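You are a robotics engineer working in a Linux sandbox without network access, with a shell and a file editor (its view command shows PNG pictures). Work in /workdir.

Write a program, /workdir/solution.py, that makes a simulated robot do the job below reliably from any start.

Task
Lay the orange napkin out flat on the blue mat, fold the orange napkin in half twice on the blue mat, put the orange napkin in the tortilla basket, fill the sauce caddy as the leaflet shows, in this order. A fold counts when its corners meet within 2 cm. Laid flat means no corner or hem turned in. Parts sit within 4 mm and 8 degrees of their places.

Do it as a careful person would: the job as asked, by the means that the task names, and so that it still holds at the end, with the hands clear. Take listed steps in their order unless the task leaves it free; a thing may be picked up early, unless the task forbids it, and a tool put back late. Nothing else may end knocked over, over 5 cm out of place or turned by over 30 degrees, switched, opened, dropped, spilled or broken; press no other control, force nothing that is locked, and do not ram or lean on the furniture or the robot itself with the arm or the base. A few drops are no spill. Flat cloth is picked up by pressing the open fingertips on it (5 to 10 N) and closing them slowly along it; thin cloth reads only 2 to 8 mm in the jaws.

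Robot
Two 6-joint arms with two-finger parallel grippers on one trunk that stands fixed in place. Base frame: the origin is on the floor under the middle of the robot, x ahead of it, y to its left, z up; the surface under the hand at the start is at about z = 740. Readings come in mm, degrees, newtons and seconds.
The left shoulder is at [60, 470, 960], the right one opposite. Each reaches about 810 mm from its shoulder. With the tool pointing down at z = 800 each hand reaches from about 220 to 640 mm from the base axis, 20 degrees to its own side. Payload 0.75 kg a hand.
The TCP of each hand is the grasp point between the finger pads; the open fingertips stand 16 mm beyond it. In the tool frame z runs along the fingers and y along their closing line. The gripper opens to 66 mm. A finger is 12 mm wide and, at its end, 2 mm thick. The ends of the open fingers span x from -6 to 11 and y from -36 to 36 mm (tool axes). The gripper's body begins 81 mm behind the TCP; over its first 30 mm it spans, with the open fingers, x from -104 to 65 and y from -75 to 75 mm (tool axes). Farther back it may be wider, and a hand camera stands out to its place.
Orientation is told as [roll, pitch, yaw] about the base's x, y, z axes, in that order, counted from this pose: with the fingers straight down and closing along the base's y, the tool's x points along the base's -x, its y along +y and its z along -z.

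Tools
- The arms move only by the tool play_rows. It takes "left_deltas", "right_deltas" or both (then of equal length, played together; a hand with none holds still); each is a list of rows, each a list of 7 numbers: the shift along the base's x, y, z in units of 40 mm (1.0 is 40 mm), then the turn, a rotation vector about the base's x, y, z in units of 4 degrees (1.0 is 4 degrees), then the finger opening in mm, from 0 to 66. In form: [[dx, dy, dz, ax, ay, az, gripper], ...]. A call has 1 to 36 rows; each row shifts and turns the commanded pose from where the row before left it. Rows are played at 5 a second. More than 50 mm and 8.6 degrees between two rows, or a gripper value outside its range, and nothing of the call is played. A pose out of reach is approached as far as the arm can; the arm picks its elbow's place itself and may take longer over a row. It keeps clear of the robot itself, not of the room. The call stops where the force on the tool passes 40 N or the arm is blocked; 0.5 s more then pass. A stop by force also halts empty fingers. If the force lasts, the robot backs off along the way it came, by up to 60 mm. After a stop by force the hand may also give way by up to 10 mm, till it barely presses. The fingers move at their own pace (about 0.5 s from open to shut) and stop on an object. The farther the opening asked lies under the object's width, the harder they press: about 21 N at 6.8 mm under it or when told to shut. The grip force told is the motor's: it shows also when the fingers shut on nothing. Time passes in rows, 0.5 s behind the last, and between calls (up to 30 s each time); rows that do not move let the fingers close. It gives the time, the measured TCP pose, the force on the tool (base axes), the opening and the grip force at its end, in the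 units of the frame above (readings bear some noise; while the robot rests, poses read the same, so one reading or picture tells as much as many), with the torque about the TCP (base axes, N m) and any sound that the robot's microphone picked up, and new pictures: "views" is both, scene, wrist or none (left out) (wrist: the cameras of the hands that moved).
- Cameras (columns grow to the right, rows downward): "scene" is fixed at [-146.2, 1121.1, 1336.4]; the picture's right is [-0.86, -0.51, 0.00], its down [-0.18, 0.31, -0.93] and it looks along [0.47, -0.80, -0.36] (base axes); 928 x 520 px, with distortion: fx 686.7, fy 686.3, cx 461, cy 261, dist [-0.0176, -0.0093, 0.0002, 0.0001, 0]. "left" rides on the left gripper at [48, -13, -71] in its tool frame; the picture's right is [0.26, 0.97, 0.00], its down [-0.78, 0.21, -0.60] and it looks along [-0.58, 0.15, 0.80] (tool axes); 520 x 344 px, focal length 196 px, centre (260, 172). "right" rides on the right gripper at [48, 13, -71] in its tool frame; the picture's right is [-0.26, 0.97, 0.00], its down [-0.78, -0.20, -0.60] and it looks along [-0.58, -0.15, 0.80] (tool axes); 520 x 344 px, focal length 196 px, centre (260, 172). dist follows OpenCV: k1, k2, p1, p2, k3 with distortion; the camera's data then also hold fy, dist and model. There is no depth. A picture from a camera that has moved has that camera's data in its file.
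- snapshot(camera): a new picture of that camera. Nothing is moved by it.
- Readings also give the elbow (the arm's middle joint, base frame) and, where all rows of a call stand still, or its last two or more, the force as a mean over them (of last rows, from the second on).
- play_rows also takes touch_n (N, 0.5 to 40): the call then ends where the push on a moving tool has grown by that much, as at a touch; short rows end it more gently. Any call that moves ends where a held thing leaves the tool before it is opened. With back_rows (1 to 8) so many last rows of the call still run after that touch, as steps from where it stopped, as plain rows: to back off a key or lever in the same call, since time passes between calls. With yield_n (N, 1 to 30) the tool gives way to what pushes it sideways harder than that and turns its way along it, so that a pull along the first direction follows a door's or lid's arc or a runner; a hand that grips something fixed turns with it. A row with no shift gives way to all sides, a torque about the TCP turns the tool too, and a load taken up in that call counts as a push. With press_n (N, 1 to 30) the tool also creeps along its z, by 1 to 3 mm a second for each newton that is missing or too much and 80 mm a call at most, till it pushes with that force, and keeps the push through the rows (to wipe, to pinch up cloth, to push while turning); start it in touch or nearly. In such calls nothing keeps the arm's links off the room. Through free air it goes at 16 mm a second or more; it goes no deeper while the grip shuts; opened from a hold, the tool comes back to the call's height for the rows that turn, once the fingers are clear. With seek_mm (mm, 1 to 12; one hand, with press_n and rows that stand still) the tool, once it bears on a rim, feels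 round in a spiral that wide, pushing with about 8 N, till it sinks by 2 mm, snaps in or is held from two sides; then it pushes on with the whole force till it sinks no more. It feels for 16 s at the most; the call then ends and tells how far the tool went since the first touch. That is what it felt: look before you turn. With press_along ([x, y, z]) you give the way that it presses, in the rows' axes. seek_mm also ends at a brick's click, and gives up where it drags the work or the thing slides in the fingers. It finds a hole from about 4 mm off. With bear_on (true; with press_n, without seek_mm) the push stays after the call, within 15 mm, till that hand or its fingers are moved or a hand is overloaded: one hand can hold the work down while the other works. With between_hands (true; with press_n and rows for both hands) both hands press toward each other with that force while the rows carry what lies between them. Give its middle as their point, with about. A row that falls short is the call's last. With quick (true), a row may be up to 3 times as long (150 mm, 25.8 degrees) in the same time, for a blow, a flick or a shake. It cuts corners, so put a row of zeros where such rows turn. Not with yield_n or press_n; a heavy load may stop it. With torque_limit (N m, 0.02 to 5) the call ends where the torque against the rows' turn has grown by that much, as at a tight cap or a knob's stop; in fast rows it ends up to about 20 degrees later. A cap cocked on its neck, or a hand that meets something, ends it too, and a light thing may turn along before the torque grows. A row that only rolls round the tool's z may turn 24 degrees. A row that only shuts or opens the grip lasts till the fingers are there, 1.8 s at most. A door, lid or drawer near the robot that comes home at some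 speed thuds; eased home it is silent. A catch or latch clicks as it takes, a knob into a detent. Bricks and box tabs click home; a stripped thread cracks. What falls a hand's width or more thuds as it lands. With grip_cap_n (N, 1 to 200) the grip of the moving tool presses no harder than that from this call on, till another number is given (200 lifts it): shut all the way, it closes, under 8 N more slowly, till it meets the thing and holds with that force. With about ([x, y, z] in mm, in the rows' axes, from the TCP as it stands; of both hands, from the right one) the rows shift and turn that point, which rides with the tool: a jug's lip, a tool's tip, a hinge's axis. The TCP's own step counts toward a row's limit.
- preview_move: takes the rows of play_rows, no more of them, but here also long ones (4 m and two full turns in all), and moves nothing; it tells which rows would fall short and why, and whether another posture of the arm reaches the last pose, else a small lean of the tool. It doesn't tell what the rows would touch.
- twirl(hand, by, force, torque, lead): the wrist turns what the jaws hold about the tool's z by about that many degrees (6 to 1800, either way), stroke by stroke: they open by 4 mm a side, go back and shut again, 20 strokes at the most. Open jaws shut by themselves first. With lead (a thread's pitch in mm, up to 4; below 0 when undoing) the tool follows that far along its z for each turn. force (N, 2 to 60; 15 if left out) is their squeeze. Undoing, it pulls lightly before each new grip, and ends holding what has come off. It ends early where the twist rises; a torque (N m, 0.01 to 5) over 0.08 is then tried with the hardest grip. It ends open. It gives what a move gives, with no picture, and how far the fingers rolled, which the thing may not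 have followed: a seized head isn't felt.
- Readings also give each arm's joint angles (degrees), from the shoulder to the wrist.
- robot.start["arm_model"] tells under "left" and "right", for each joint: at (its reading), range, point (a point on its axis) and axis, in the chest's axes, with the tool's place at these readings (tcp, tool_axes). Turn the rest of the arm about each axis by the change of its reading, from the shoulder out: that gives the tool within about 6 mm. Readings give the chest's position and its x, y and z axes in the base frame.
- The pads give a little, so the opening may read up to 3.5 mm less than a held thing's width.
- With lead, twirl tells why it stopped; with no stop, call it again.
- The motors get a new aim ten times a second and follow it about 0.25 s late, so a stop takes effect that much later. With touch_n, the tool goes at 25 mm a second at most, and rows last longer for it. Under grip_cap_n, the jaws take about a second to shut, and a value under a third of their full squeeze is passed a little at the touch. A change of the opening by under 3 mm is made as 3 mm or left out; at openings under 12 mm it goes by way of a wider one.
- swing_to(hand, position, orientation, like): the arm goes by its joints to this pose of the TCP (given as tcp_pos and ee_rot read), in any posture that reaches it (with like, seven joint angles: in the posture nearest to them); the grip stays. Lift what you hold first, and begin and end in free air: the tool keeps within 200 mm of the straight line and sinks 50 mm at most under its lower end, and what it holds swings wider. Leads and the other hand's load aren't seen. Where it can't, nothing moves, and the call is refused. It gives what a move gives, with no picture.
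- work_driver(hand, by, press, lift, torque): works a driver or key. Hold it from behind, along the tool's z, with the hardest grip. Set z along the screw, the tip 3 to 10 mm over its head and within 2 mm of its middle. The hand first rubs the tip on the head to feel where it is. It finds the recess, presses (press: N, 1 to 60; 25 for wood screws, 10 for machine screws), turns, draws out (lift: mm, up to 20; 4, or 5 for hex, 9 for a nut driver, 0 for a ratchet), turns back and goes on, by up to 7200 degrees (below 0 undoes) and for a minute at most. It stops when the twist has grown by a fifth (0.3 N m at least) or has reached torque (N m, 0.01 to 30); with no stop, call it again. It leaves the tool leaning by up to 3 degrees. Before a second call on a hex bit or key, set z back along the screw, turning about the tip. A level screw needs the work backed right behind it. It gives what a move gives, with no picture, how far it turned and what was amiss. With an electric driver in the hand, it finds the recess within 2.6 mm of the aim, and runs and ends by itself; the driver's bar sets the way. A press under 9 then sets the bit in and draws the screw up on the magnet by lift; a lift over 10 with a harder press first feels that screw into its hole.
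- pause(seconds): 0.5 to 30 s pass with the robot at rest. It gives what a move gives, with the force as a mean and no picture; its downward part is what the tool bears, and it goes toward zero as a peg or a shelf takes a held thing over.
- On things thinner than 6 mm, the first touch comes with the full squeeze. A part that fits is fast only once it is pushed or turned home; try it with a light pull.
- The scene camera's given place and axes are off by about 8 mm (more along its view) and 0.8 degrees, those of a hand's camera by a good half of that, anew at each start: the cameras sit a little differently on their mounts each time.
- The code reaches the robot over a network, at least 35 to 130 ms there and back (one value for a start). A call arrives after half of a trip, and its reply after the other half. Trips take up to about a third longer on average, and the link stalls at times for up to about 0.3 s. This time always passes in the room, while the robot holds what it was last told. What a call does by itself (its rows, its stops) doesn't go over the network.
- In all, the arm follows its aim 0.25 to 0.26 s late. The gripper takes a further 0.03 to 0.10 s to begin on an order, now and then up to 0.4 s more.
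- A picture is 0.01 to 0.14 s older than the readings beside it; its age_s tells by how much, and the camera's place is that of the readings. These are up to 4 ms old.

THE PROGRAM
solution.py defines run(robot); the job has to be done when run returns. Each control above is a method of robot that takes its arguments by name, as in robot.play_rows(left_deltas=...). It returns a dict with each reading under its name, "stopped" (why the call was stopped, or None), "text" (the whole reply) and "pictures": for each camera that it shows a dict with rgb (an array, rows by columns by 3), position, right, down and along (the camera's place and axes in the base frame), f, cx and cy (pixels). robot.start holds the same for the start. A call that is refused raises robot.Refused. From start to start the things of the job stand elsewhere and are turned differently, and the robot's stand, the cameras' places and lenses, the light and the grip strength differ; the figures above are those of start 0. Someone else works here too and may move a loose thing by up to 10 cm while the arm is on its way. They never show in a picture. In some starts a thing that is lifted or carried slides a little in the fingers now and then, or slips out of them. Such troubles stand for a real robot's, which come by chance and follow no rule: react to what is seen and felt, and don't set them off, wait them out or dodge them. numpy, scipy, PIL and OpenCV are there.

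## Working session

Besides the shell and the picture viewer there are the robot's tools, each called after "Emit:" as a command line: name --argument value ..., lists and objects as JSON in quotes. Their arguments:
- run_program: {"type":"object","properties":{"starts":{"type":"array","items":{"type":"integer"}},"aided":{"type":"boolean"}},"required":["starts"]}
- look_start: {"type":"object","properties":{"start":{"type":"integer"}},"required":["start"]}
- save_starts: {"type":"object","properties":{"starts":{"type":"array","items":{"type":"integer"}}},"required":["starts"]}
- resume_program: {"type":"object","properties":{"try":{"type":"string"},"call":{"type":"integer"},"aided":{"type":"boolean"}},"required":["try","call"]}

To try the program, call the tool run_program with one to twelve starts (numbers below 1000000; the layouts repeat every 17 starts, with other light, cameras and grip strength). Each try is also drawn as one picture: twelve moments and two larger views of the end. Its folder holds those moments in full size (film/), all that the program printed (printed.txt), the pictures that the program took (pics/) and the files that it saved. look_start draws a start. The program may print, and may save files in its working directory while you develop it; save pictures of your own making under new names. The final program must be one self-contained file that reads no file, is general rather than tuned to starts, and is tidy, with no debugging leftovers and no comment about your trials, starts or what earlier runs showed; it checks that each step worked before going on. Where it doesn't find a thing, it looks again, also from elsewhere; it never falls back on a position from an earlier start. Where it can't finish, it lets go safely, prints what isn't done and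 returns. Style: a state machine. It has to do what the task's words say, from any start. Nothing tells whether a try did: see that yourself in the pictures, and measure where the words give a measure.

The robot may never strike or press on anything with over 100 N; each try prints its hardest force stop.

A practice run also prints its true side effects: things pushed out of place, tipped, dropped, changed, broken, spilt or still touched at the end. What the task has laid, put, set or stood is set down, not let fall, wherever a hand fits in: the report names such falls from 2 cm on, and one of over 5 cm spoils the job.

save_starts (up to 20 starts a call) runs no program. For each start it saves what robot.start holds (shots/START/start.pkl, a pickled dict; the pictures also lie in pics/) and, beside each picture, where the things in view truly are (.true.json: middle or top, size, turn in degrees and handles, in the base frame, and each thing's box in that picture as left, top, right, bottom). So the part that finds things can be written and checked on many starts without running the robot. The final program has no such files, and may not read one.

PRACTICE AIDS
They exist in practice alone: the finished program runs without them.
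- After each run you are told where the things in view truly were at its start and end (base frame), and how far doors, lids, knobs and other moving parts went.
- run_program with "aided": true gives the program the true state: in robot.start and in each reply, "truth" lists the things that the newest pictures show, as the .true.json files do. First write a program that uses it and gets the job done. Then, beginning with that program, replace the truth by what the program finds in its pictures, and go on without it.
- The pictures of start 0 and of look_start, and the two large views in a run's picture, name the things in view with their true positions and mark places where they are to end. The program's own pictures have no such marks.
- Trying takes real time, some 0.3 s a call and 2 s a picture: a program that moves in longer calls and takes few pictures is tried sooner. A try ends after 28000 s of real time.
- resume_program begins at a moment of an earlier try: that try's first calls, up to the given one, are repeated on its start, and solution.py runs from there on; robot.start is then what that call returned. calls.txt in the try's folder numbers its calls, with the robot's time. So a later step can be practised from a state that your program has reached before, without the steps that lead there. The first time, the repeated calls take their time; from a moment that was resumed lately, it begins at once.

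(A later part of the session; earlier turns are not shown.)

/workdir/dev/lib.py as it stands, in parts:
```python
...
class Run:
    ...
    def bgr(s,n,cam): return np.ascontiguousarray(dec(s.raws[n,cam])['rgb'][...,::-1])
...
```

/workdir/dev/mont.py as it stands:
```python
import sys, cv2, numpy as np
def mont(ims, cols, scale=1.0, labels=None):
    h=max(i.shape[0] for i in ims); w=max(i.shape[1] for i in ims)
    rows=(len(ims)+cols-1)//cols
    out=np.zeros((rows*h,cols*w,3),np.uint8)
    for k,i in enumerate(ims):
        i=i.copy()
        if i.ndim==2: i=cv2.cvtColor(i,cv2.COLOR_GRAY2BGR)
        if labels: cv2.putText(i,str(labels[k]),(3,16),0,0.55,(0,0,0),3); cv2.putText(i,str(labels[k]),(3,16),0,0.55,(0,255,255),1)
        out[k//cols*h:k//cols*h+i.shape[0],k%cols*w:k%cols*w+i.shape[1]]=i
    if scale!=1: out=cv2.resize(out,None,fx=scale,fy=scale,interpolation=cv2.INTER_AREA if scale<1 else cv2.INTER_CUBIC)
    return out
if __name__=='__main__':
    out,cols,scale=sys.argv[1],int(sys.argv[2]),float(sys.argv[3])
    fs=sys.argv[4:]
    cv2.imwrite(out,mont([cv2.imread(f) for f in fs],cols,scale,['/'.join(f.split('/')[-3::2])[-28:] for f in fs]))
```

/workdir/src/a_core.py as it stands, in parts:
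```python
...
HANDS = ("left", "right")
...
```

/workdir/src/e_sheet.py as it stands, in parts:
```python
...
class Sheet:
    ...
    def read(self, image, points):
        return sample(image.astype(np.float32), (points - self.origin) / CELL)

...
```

View /workdir/tmp/a.png

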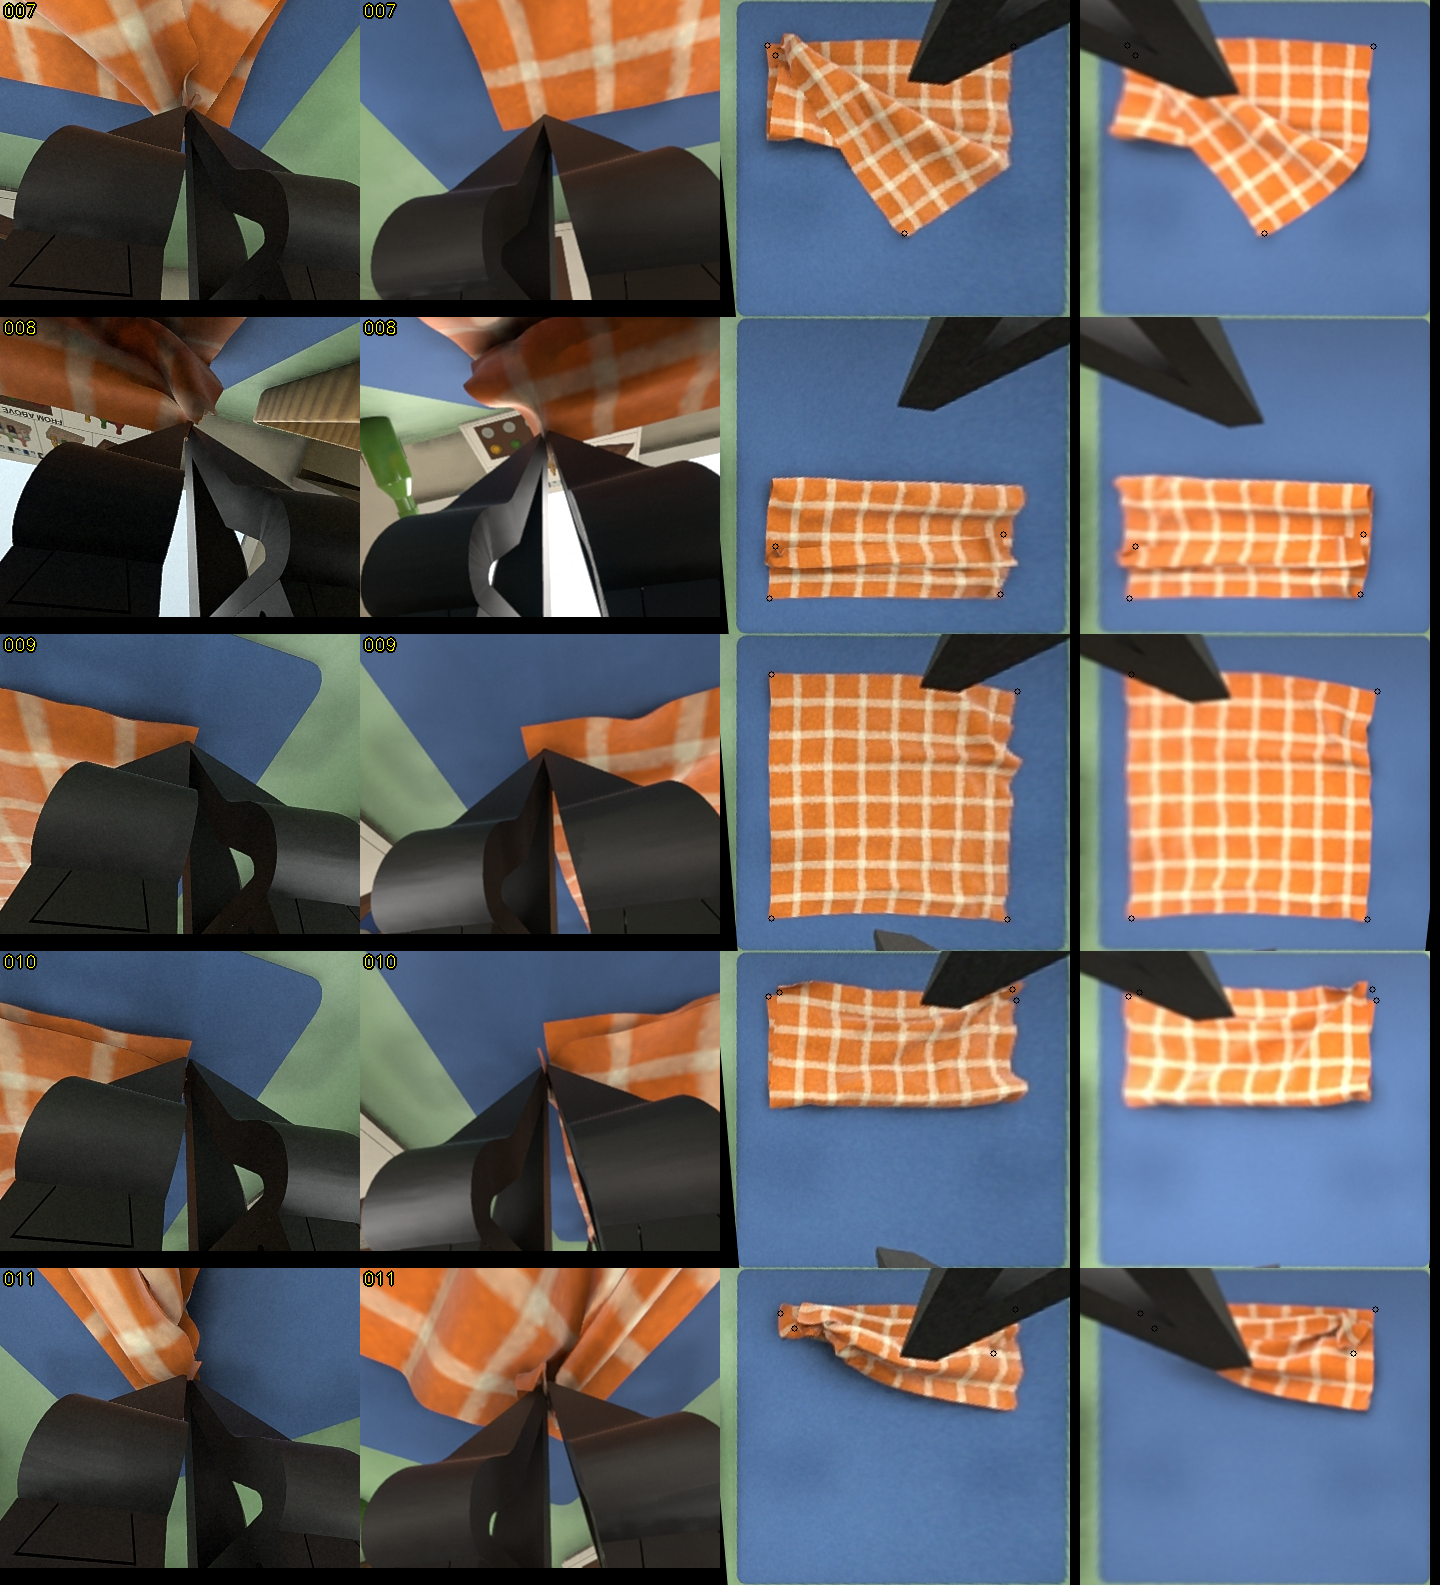

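```bash
cd /workdir; python3 - <<'E'
exec(open('/workdir/dev/lib.py').read())
r=Run('010_start8'); print(sorted(r.raws))
ims=[cv2.resize(r.bgr(*k)[60:240,170:360],None,fx=2.3,fy=2.3,interpolation=cv2.INTER_CUBIC) for k in sorted(r.raws) if 0<k[0]<10 and k[1] in HANDS]
cv2.imwrite('tmp/a.png',mont(ims,4))
E
cut -c1-260 runs/010_start8/dev.txt | tail -14;  cut -c1-260 runs/008_start8/dev.txt | tail -9 | head -3
```

```text
[(0, 'left'), (0, 'right'), (4, 'left'), (5, 'right'), (8, 'left'), (9, 'right'), (11, 'left'), (11, 'right')]
== look {}
1 play_ w5 t 111.0   l [301 129 781] [  2   0 -94] F[ 1 -1  2] w32.0 r [ 301 -124  781] [-3 -1 93] F[1 0 2] w31.8 C [[574,139,750],[285,137,743],[291,-138,754],[573,-157,743]] 0.95 
2 play_ w5 t 112.1   l [297 130 758] [  0   1 -94] F[-2  3  2] w32.0 r [ 294 -126  759] [-1  0 93] F[-1 -2  1] w31.8 C [[574,139,750],[285,137,743],[287,-144,754],[573,-157,743]] 0.95 
3 play_ w25 t 117.1 {'press_n': 6.0, 'press_along': [0, 0, -1]}  l [300 127 758] [  1   0 -94] F[0 1 8] w1.4 r [ 296 -123  759] [-1  0 93] F[-2 -3  5] w1.6 C [[573,139,750],[300,134,743],[298,-147,750],[569,-157,743]] 0.93 
4 snaps w2 t None {'camera': 'left'}  C [[573,139,750],[300,134,743],[298,-147,750],[569,-157,743]] 0.93 
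5 snaps w1 t None {'camera': 'right'}  C [[573,139,750],[300,134,743],[298,-147,750],[569,-157,743]] 0.93 
6 play_ w26 t 121.2   l [559 119 759] [  6  -2 -94] F[-9  6  5] w1.4 r [ 562 -129  765] [-6 -3 93] F[-8 -5  5] w1.5 C [[573,139,743],[561,123,743],[563,-151,755],[566,-158,743]] 0.45 
7 play_ w8 t 122.3   l [571 122 762] [  7  -3 -94] F[-9  6  1] w1.4 r [ 568 -130  766] [-7 -3 93] F[3 3 1] w1.5 C [[572,139,745],[573,127,746],[569,-152,755],[566,-158,743]] 0.45 
8 snaps w1 t None {'camera': 'left'}  C [[572,139,745],[573,127,746],[569,-152,755],[566,-158,743]] 0.45 
9 snaps w2 t None {'camera': 'right'}  C [[572,139,745],[573,127,746],[569,-152,755],[566,-158,743]] 0.45 
== down {}
10 play_ w11 t 124.6   l [568 126 784] [  6  -2 -94] F[-1  1 -3] w40.4 r [ 566 -135  787] [-5 -2 93] F[ 3  3 -2] w39.5 C [[571,139,744],[575,126,757],[579,-153,760],[566,-158,743]] 0.46 
11 play_ w7 t 127.5   l [ 388  133 1052] [   2   -4 -103] F[ 6 -5  3] w66.0 r [ 385 -182 1051] [ -3  -4 101] F[4 3 1] w65.5 C [[571,139,744],[575,126,757],[579,-153,760],[566,-158,743]] 0.46 
== look {'area': 47.6}
5 snaps w1 t None {'camera': 'right'}  C [[575,113,744],[287,138,743],[291,-139,754],[575,-140,743]] 0.93 
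6 play_ w23 t 121.0   l [334 111 812] [  6 -67 -10] F[ 0 -1  2] w2.0 r [ 329 -111  808] [ -3 -66   7] F[0 1 2] w2.1 C [[353,119,806],[287,138,743],[292,-139,754],[364,-126,800]] 0.45 
7 play_ w6 t 121.7   l [334 110 811] [  7 -67 -10] F[ 1 -2  1] w2.0 r [ 329 -112  808] [ -3 -66   7] F[0 1 2] w2.1 C [[352,119,805],[287,138,743],[292,-139,754],[364,-126,799]] 0.45 
```

View /workdir/tmp/a.png

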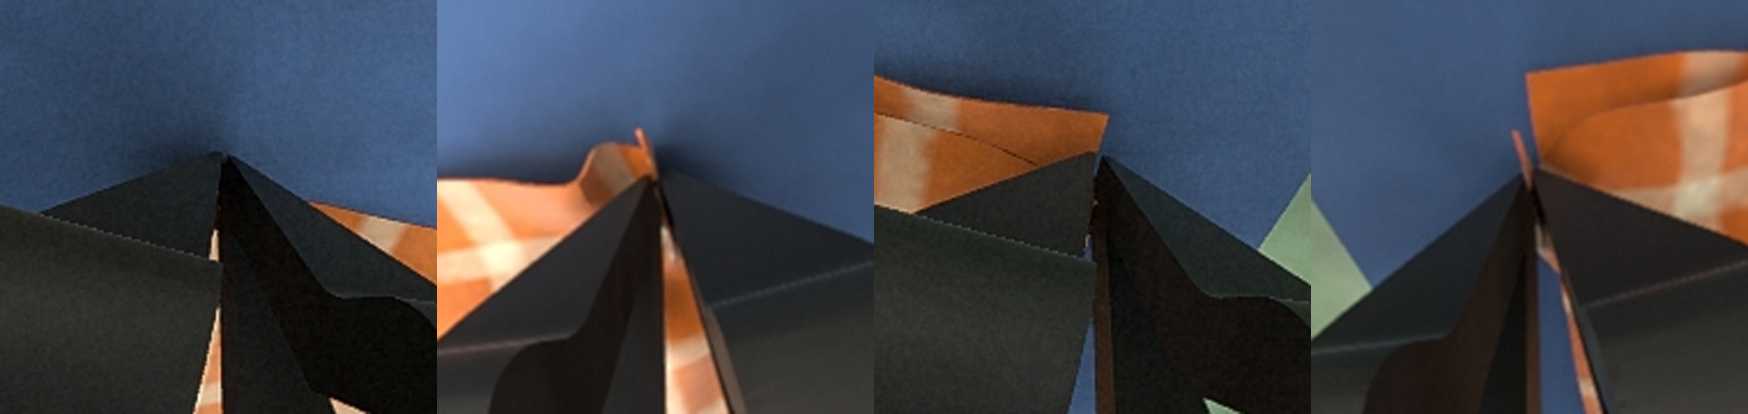

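```bash
cd /workdir; ls; ls src dev runs; wc -l src/*.py dev/*.py; cat src/a_core.py
```

```text
__pycache__
dev
pics
runs
shots
solution.py
src
start0
tmp
dev:
base0.py
brief.py
build.sh
cal0.py
cal1.py
cal2.py
e1.py
e2.py
e3.py
fake.py
fing.py
fv.py
lib.py
mont.py
pinches.py
show.py
t2.py
t3.py
t4.py
t5.py
t6.py
t_cal.py
v1.py

runs:
002_start0
003_start1
003_start13
003_start7
003_start9
004_start0
004_start1
004_start10
004_start11
004_start2
004_start3
004_start4
004_start5
004_start8
004_start9
005_start0
005_start1
005_start10
005_start11
005_start2
005_start3
005_start4
005_start5
005_start6
005_start7
005_start8
005_start9
006_start8
007_start8
008_start8
009_start8
010_start8
011_start8

src:
a_core.py
b_calib.py
c_rig.py
d_room.py
e_sheet.py
f_cloth.py
z_dev.py
  269 src/a_core.py
  146 src/b_calib.py
  148 src/c_rig.py
   72 src/d_room.py
  107 src/e_sheet.py
   91 src/f_cloth.py
   60 src/z_dev.py
   53 dev/base0.py
    7 dev/brief.py
   65 dev/cal0.py
   17 dev/cal1.py
   30 dev/cal2.py
   45 dev/e1.py
   95 dev/e2.py
   36 dev/e3.py
    2 dev/fake.py
   80 dev/fing.py
   15 dev/fv.py
   69 dev/lib.py
   16 dev/mont.py
   13 dev/pinches.py
   19 dev/show.py
   22 dev/t2.py
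   15 dev/t3.py
    8 dev/t4.py
   16 dev/t5.py
   31 dev/t6.py
    8 dev/t_cal.py
   13 dev/v1.py
 1568 total
"""Spread and fold the napkin, lay it in the basket, then fill the sauce caddy.

Lengths are in mm and angles in degrees. All poses are true poses in the base
frame: each arm first calibrates itself on the mat and on its own fingers.
"""
import functools
import itertools

import cv2
import numpy as np
from scipy.ndimage import gaussian_filter1d, map_coordinates, maximum_filter1d, median_filter
from scipy.optimize import least_squares

HANDS = ("left", "right")
UP = np.array([0.0, 0.0, 1.0])
TABLE_Z = 740.0
MAT_Z = 742.0
MAT_HALF = np.array([190.0, 200.0])
OPEN = 66.0
TIP = np.array([3.5, 0.0, 16.0])    # middle between the fingertips, tool frame
WRIST_REACH = 592.0                 # from the shoulder to the wrist, with a margin
HAND_LENGTH = 200.0                 # from the wrist to the TCP
LINK_LENGTH = 305.0                 # upper arm and forearm

# Balls (x, y, z in the tool frame, radius) that cover the hand's body and one shut finger.
BODY = np.array([[x, y, -96, 15] for x in np.linspace(-91, 52, 7) for y in np.linspace(-62, 62, 6)]
                + [[48, 0, -75, 22], [0, 0, -135, 45], [0, 0, -168, 42]])
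FINGER = np.array([[3, 2, 11, 5], [3, 4, -3, 8], [3, 7, -20, 12], [3, 11, -42, 18], [0, 16, -66, 22]])

# Outline of the two open fingers in the left camera's view (tool frame):
# inner edge, tip, outer edge. The right camera sees its mirror image.
FINGERS = np.array([
    [[-14.6, -35.3, -46.7], [-1.4, -32.9, 16.1], [9.0, -32.9, 16.1], [21.2, -50.8, -36.7]],
    [[-14.8, 33.1, -46.7], [-1.4, 32.9, 16.0], [8.8, 32.9, 16.1], [18.0, 43.6, -22.0]]])


class Trouble(Exception):
    """The job cannot go on."""


# ---------------------------------------------------------------- geometry

def unit(v):
    return np.asarray(v, float) / (np.linalg.norm(v) + 1e-9)


def norm(v):
    return np.linalg.norm(v, axis=-1)


def wrap(angle, period=360.0):
    return (angle + period / 2) % period - period / 2


def bearing(v):
    return np.degrees(np.arctan2(v[1], v[0]))


def along(angle):
    return np.array([np.cos(np.radians(angle)), np.sin(np.radians(angle))])


def across(v):
    """The plane vector turned by a quarter turn to the left."""
    return np.array([-v[1], v[0]])


def at(xy, z):
    return np.array([xy[0], xy[1], z], float)


def turn(rotvec):
    return cv2.Rodrigues(np.radians(np.asarray(rotvec, float)))[0]


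def turn_of(matrix):
    return np.degrees(cv2.Rodrigues(np.asarray(matrix, float))[0].ravel())


def turn2(angle):
    return turn([0, 0, angle])[:2, :2]


def tool(heading, tilt=0.0, roll=0.0):
    """Tool axes: the camera looks towards `heading`, the fingers lean that way by `tilt`."""
    return turn([0, 0, heading]) @ turn([0, -tilt, 0]) @ turn([roll, 0, 0]) @ np.diag([-1.0, 1, -1])


def sample(image, pixels):
    return map_coordinates(image, [pixels[..., 1], pixels[..., 0]], order=1, mode="nearest")


class View:
    """A picture with the pose of its camera."""

    def __init__(self, picture, axes, position):
        self.rgb, self.axes, self.position = picture["rgb"], axes, position
        self.focal = picture["f"]
        self.centre = np.array([picture["cx"], picture["cy"]]) - 0.5
        self.fingers = []

    def free(self):
        """The part of the picture that the fingers do not hide."""
        free = np.ones(self.rgb.shape[:2], np.uint8)
        for root, inner, outer, back in self.fingers:
            outline = [inner + 6 * (root - inner), inner, outer, outer + 9 * (back - outer)]
            cv2.fillPoly(free, [np.int32(outline)], 0)
        return cv2.erode(free, np.ones((7, 7)))

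    def project(self, points):
        local = (np.asarray(points) - self.position) @ self.axes
        return local[..., :2] / np.maximum(local[..., 2:], 1.0) * self.focal + self.centre

    def rays(self, pixels):
        flat = (np.asarray(pixels, float) - self.centre) / self.focal
        return np.concatenate([flat, np.ones(flat.shape[:-1] + (1,))], -1) @ self.axes.T

    def on_plane(self, pixels, z):
        rays = self.rays(pixels)
        depth = (z - self.position[2]) / np.minimum(rays[..., 2:], -0.02)
        return self.position[:2] + depth * rays[..., :2]

    def shows(self, pixels, margin=0):
        size = np.array(self.rgb.shape[1::-1])
        return np.all((pixels >= margin) & (pixels <= size - 1 - margin), axis=-1)

    def sees(self, pixels):
        return self.shows(pixels, 1) & (sample(self.free, pixels) > 0)


# ---------------------------------------------------------------- one arm

class Arm:
    """Kinematics of one arm, and the errors that lie between its readings and the truth."""

    JOINTS = [0, 1, 3, 4, 5, 6]
    # Spread of: six joint offsets, base shift, camera turn and camera shift on the hand.
    SPREAD = np.array([1.3, 0.6, 0.6, 3, 2, 3] + [5.0] * 3 + [0.45] * 3 + [4.5] * 3)

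    def __init__(self, side, start):
        model = start["arm_model"][side]
        chest = np.array(start["chest position"])
        self.side = side
        self.sign = 1 if side == "left" else -1
        self.zero = np.array(model["at"])[self.JOINTS]
        self.limits = np.array(model["range"])[self.JOINTS]
        self.joint_axes = [unit(a) for a in np.array(model["axis"])[self.JOINTS]]
        self.joint_points = np.array(model["point"])[self.JOINTS] + chest
        self.shoulder = self.joint_points[1]
        u, _, v = np.linalg.svd(np.array(model["tool_axes"]).T)
        self.zero_pose = u @ v, np.array(model["tcp"]) + chest
        self.roll_sign = np.sign(self.joint_axes[5] @ self.zero_pose[0][:, 2])
        self.errors = np.zeros(15)
        self.grip = OPEN
        self.note(start)

    def note(self, reply):
        roll, pitch, yaw = reply[self.side + "_ee_rot"]
        self.read_axes = tool(yaw, -pitch, roll)
        self.read_tcp = np.array(reply[self.side + "_tcp_pos"])
        self.joints = np.array(reply[self.side + "_joint angles"])[self.JOINTS]
        self.width = reply[self.side + "_gripper_width"]
        self.force = np.array(reply[self.side + "_force"])

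    def forward(self, joints):
        """Tool axes, TCP and Jacobian."""
        rot, shift, axes, points = np.eye(3), np.zeros(3), [], []
        for axis, point, angle in zip(self.joint_axes, self.joint_points, joints - self.zero):
            axes.append(rot @ axis)
            points.append(rot @ point + shift)
            step = turn(axes[-1] * angle)
            rot, shift = step @ rot, step @ (shift - points[-1]) + points[-1]
        tcp = rot @ self.zero_pose[1] + shift
        jacobian = np.vstack([np.transpose(axes), np.radians(np.cross(axes, tcp - points).T)])
        return rot @ self.zero_pose[0], tcp, jacobian

    def solve(self, axes, tcp, joints):
        """Joint angles for a pose, going on from the given ones."""
        for _ in range(25):
            now_axes, now_tcp, jacobian = self.forward(joints)
            miss = np.r_[turn_of(axes @ now_axes.T), tcp - now_tcp]
            if norm(miss) < 0.05:
                break
            step = np.linalg.solve(jacobian.T @ jacobian + 0.003 * np.eye(6), jacobian.T @ miss)
            joints = joints + step * min(1.0, 20 / np.abs(step).max())
        return joints

    def correction(self, joints, errors):
        """The rigid motion that takes the hand as it is read to the hand as it is."""
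        read_axes, read_tcp, _ = self.forward(joints)
        axes, tcp, _ = self.forward(joints + errors[:6])
        rot = axes @ read_axes.T
        return rot, tcp + errors[6:9] - rot @ read_tcp

    def pose(self):
        """True tool axes and the true place of the fingertips."""
        rot, shift = self.correction(self.joints, self.errors)
        axes = rot @ self.read_axes
        return axes, rot @ self.read_tcp + shift + axes @ TIP

    def reading_for(self, axes, tip, joints):
        """The axes, TCP and joint angles that are read when the fingertips truly stand so."""
        offsets = self.errors[:6]
        joints = self.solve(axes, tip - axes @ TIP - self.errors[6:9], joints + offsets) - offsets
        joints[5] = np.clip(wrap(joints[5]), -172, 172)
        return self.forward(joints)[:2] + (joints,)

    def stretch(self, axes, tip):
        """Distance from the shoulder to the wrist in that pose."""
        return norm(tip - axes @ TIP - HAND_LENGTH * axes[:, 2] - self.shoulder)

    def outward(self, point):
        return bearing(np.asarray(point)[:2] - self.shoulder[:2])

    def reaching(self, tip, heading=None, tilt=0.0):
        """Tool axes with that heading and the least lean from `tilt` that reaches the point."""
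        heading = self.outward(tip) if heading is None else heading
        way = 1 if abs(wrap(heading - self.outward(tip))) <= 90 else -1
        for lean in tilt + way * np.arange(0, 75, 1.5):
            if self.stretch(tool(heading, lean), tip) <= WRIST_REACH:
                return tool(heading, lean)
        return None

    def leaned(self, tip, heading, least=0.0):
        """Tool axes with that heading, leaning away from the shoulder no more than needed."""
        sideways = at(-across(along(self.outward(tip))), 0)
        for lean in np.arange(least, 75, 1.5):
            axes = turn(lean * sideways) @ tool(heading)
            if self.stretch(axes, tip) <= WRIST_REACH:
                return axes
        raise Trouble(f"the {self.side} hand cannot reach {np.round(tip)}")

    def balls(self, axes, tip, opening=OPEN):
        """Centres and radii of balls that cover the hand and the forearm."""
        hand = np.vstack([BODY, FINGER + [0, opening / 2, 0, 0],
                          FINGER * [1, -1, 1, 1] - [0, opening / 2, 0, 0]])
        tcp = tip - axes @ TIP
        wrist = tcp - HAND_LENGTH * axes[:, 2]
        span = wrist - self.shoulder
        rise = np.sqrt(max(LINK_LENGTH ** 2 - span @ span / 4, 0))
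        elbow = wrist - span / 2 + rise * unit(np.cross(np.cross(span, UP), span))
        forearm = np.linspace(wrist, elbow, 8)
        return np.vstack([tcp + hand[:, :3] @ axes.T, forearm]), np.r_[hand[:, 3], [40.0] * 8]

    def raw(self, picture):
        """A picture of this hand's camera together with the arm's readings."""
        return dict(picture, joints=self.joints, tool=self.read_axes, tcp=self.read_tcp,
                    width=self.width)

    def mounted(self, raw, errors):
        """The view in the tool frame."""
        axes = raw["tool"].T @ np.column_stack([raw["right"], raw["down"], raw["along"]])
        position = raw["tool"].T @ (raw["position"] - raw["tcp"])
        return View(raw, turn(errors[9:12]) @ axes, position + errors[12:15])

    def view(self, raw, errors=None):
        """The view in the base frame."""
        errors = self.errors if errors is None else errors
        local = self.mounted(raw, errors)
        rot, shift = self.correction(raw["joints"], errors)
        position = rot @ (raw["tcp"] + raw["tool"] @ local.position) + shift
        view = View(raw, rot @ raw["tool"] @ local.axes, position)
        view.fingers = local.project(self.fingers(raw["width"]))
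        return view

    def fingers(self, opening=OPEN):
        inward = np.array([[[0, 1, 0]], [[0, -1, 0]]]) * (OPEN - opening) / 2
        return (FINGERS + inward) * [1, self.sign, 1]
```

```bash
cd /workdir; cat src/c_rig.py src/d_room.py
```

```text
# ---------------------------------------------------------------- both arms

def pose(tip=None, axes=None, grip=None, pace=45.0):
    """A waypoint of the fingertips; what is left out stays. `pace` is in mm a row."""
    return tip, axes, grip, pace


class Leg:
    """A straight move between two readings; the wrist rolls the way that its range allows."""

    def __init__(self, arm, here, there, grip, pace):
        self.start, self.shift, self.grip = here[0], there[1] - here[1], grip
        self.roll = np.array([0, 0, arm.roll_sign * (there[2][5] - here[2][5])])
        self.swing = turn_of(there[0] @ turn(-self.roll) @ here[0].T)
        turning = max(norm(turn_of(self.axes(u + 0.01) @ self.axes(u).T)) for u in (0, 0.5, 1))
        self.rows = max(norm(self.shift) / pace, 100 * turning / 8.4, 1)

    def axes(self, share):
        return turn(self.swing * share) @ self.start @ turn(self.roll * share)

    def played(self, shares):
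        return [[*self.shift * (b - a) / 40, *turn_of(self.axes(b) @ self.axes(a).T) / 4, self.grip]
                for a, b in zip(shares, shares[1:])]


class Rig:
    """Moves the arms to true poses and takes pictures."""

    def __init__(self, robot):
        self.robot = robot
        self.arms = {side: Arm(side, robot.start) for side in HANDS}
        self.reply = robot.start

    def tip(self, side):
        return self.arms[side].pose()[1]

    def axes(self, side):
        return self.arms[side].pose()[0]

    def play(self, rows, **options):
        """Play rows in as many calls as they need; gives why they stopped early, or None."""
        views = options.pop("views", None)
        total = len(next(iter(rows.values())))
        for first in range(0, total, 36):
            part = {side + "_deltas": np.array(r[first:first + 36], float).tolist()
                    for side, r in rows.items()}
            if views and first + 36 >= total:
                part["views"] = views
            self.reply = self.robot.play_rows(**part, **options)
            for side, arm in self.arms.items():
                arm.note(self.reply)
                if side in rows:
                    arm.grip = float(part[side + "_deltas"][-1][6])
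            if self.reply["stopped"]:
                break
        return self.reply["stopped"]

    def move(self, ways, rest=0, **options):
        """Go through each hand's waypoints, the hands keeping step."""
        ways = {s: way if isinstance(way, list) else [way] for s, way in ways.items()}
        count = max(map(len, ways.values()))
        legs = {side: self.legs(self.arms[side], way + [pose()] * (count - len(way)))
                for side, way in ways.items()}
        rows = {side: [] for side in ways}
        for number in range(count):
            steps = int(np.ceil(max(legs[side][number].rows for side in ways)))
            shares = np.linspace(0, 1, steps + 1)
            if number == count - 1 and max(norm(legs[s][number].shift) for s in ways) > 13 * steps:
                shares = np.insert(shares, -1, 1 - 0.32 / steps)
            for side in ways:
                rows[side] += legs[side][number].played(shares)
        for side in ways:
            rows[side] += [[0] * 6 + [rows[side][-1][6]]] * rest
        return self.play(rows, **options)

    @staticmethod
    def legs(arm, way):
        (axes, tip), grip = arm.pose(), arm.grip
        here, legs = (arm.read_axes, arm.read_tcp, arm.joints), []
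        for new_tip, new_axes, new_grip, pace in way:
            grip = grip if new_grip is None else new_grip
            there = here
            if new_tip is not None or new_axes is not None:
                tip = tip if new_tip is None else np.asarray(new_tip, float)
                axes = axes if new_axes is None else new_axes
                there = arm.reading_for(axes, tip, here[2])
            legs.append(Leg(arm, here, there, grip, pace))
            here = there
        return legs

    def settle(self, goals, within=2.0, tries=2):
        """Take up what the soft joints left of a move; goals are (tip, axes) for each hand."""
        for _ in range(tries):
            off = {s: pose(*goal, pace=6) for s, goal in goals.items()
                   if norm(goal[0] - self.tip(s)) > within}
            if not off:
                break
            self.move(off)

    def picture(self, side):
        """The newest picture of a hand's camera, with the readings."""
        pictures = self.reply.get("pictures") or {}
        if side not in pictures:
            pictures = self.robot.snapshot(camera=side)["pictures"]
            self.reply = dict(self.reply, pictures={**(self.reply.get("pictures") or {}), **pictures})
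        return self.arms[side].raw(pictures[side])

    def view(self, side):
        return self.arms[side].view(self.picture(side))

    def look(self, ways):
        """Move, come to rest and give the views of the hands that moved."""
        self.move(ways, rest=2, views="wrist")
        return [self.view(side) for side in ways]

    def leaning(self, side, tip, heading=None, tilt=0.0, grip=None, pace=45.0):
        """A waypoint with the least lean that reaches it."""
        arm = self.arms[side]
        axes = arm.reaching(tip, heading, tilt)
        if axes is None:
            axes = arm.reaching(tip)
        if axes is None:
            raise Trouble(f"the {side} hand cannot reach {np.round(tip)}")
        return pose(tip, axes, grip, pace)


# Left-hand poses (x, y, z, heading, tilt) for the calibration; the right hand mirrors them.
SURVEY = {
    "left": [(330, 150, 960, -45, -10), (400, 140, 890, -92, 0), (400, 110, 880, -52, 28),
             (290, 150, 830, -48, 10), (300, 110, 1030, -5, -15), (520, 200, 960, -100, 5)],
    "right": [(330, -200, 960, 45, -10), (400, -200, 900, 92, 0), (400, -170, 900, 52, 28),
              (300, -170, 900, 40, 5), (300, -150, 1030, 5, -15), (540, -420, 980, 110, 15)]}


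def survey(rig, lift=0.0):
    """Photograph the mat from several postures and calibrate the arms; gives the mat's place."""
    raws = {side: [] for side in HANDS}
    for stops in zip(*(SURVEY[side] for side in HANDS)):
        rig.look({side: pose([x, y, z + lift], tool(heading, tilt), OPEN)
                  for side, (x, y, z, heading, tilt) in zip(HANDS, stops)})
        for side in HANDS:
            raws[side].append(rig.picture(side))
    for arm in rig.arms.values():
        arm.errors = np.zeros(15)
    mat, miss = calibrate(rig.arms, raws)
    return mat if miss < 1.0 else None


# ---------------------------------------------------------------- keeping clear

class Room:
    """What stands round the mat, and hand poses that keep clear of it."""

    def __init__(self, arms, mat):
        self.arms, self.mat = arms, mat
        self.posts = {}    # name: (x, y, radius, top)

    def gap(self, balls, but=()):
        """The least distance from these balls to the things on the table and to the leaflet."""
        centres, radii = balls
        x, y, z = centres.T
        leaflet = np.maximum(0.93 * (self.mat[0] + MAT_HALF[0] + 5 + 0.4 * (z - TABLE_Z) - x),
                             np.maximum(z - 1010, y - self.mat[1] - MAT_HALF[1]))
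        gaps = [leaflet - radii]
        for name, (px, py, radius, top) in self.posts.items():
            if name not in but:
                beside = np.hypot(x - px, y - py) - radius
                gaps.append(np.hypot(np.maximum(beside, 0), np.maximum(z - top, 0)) - radii)
        return np.min(gaps)

    @staticmethod
    def apart(first, second):
        """The least distance between two sets of balls."""
        return (norm(first[0][:, None] - second[0]) - first[1][:, None] - second[1]).min()

    def stances(self, side, tip, heading, opening, strict=25.0):
        """Poses with level fingertips at that point, best first: (cost, heading, axes, balls)."""
        arm, found = self.arms[side], []
        outward = arm.outward(tip)
        turns = np.arange(-100, 101, 10.0)
        for own in heading + 180 * np.round((outward - heading) / 180) + turns:
            for tilt in np.arange(-24, 43, 6.0) if abs(own - outward) <= 100 else ():
                axes = tool(own, tilt)
                if arm.stretch(axes, tip) <= WRIST_REACH:
                    balls = arm.balls(axes, tip, opening)
                    gap = self.gap(balls)
                    if gap > 8:
                        cost = (wrap(own - heading, 180) / strict) ** 2 + (tilt / 30) ** 2
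                        cost += ((own - outward) / 150) ** 2 + (max(25 - gap, 0) / 12) ** 2
                        found.append((cost, own, axes, balls))
        return sorted(found, key=lambda stance: stance[0])

    def together(self, choices):
        """The cheapest stances of one or two hands that leave room between them, or None."""
        if len(choices) == 1:
            return next(({side: found[0]} for side, found in choices.items() if found), None)
        pairs = sorted(itertools.product(choices["left"][:60], choices["right"][:60]),
                       key=lambda pair: pair[0][0] + pair[1][0])
        return next((dict(zip(HANDS, pair)) for pair in pairs[:1500]
                     if self.apart(pair[0][3], pair[1][3]) > 25), None)

    def carrying(self, tips, headings, least=0.0):
        """Tool axes for shut hands at these points, near the given headings and well clear."""
        best = -np.inf, None
        for share, lean in itertools.product((1, 0.6, 0.3, 0), least + np.array([0, 12, 24, 36, -12])):
            axes, balls = {}, []
            for side, tip in tips.items():
                arm = self.arms[side]
                outward = arm.outward(tip)
                heading = outward + share * np.clip(wrap(headings[side] - outward), -115, 115)
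                axes[side] = arm.leaned(tip, heading, lean)
                balls.append(arm.balls(axes[side], tip, 30))
            gap = min([self.gap(b) for b in balls] + [self.apart(*balls) - 15] * (len(balls) - 1)
                      if len(balls) > 1 else [self.gap(balls[0])])
            if gap > 12:
                return axes
            best = max(best, (gap, axes), key=lambda entry: entry[0])
        return best[1]
```

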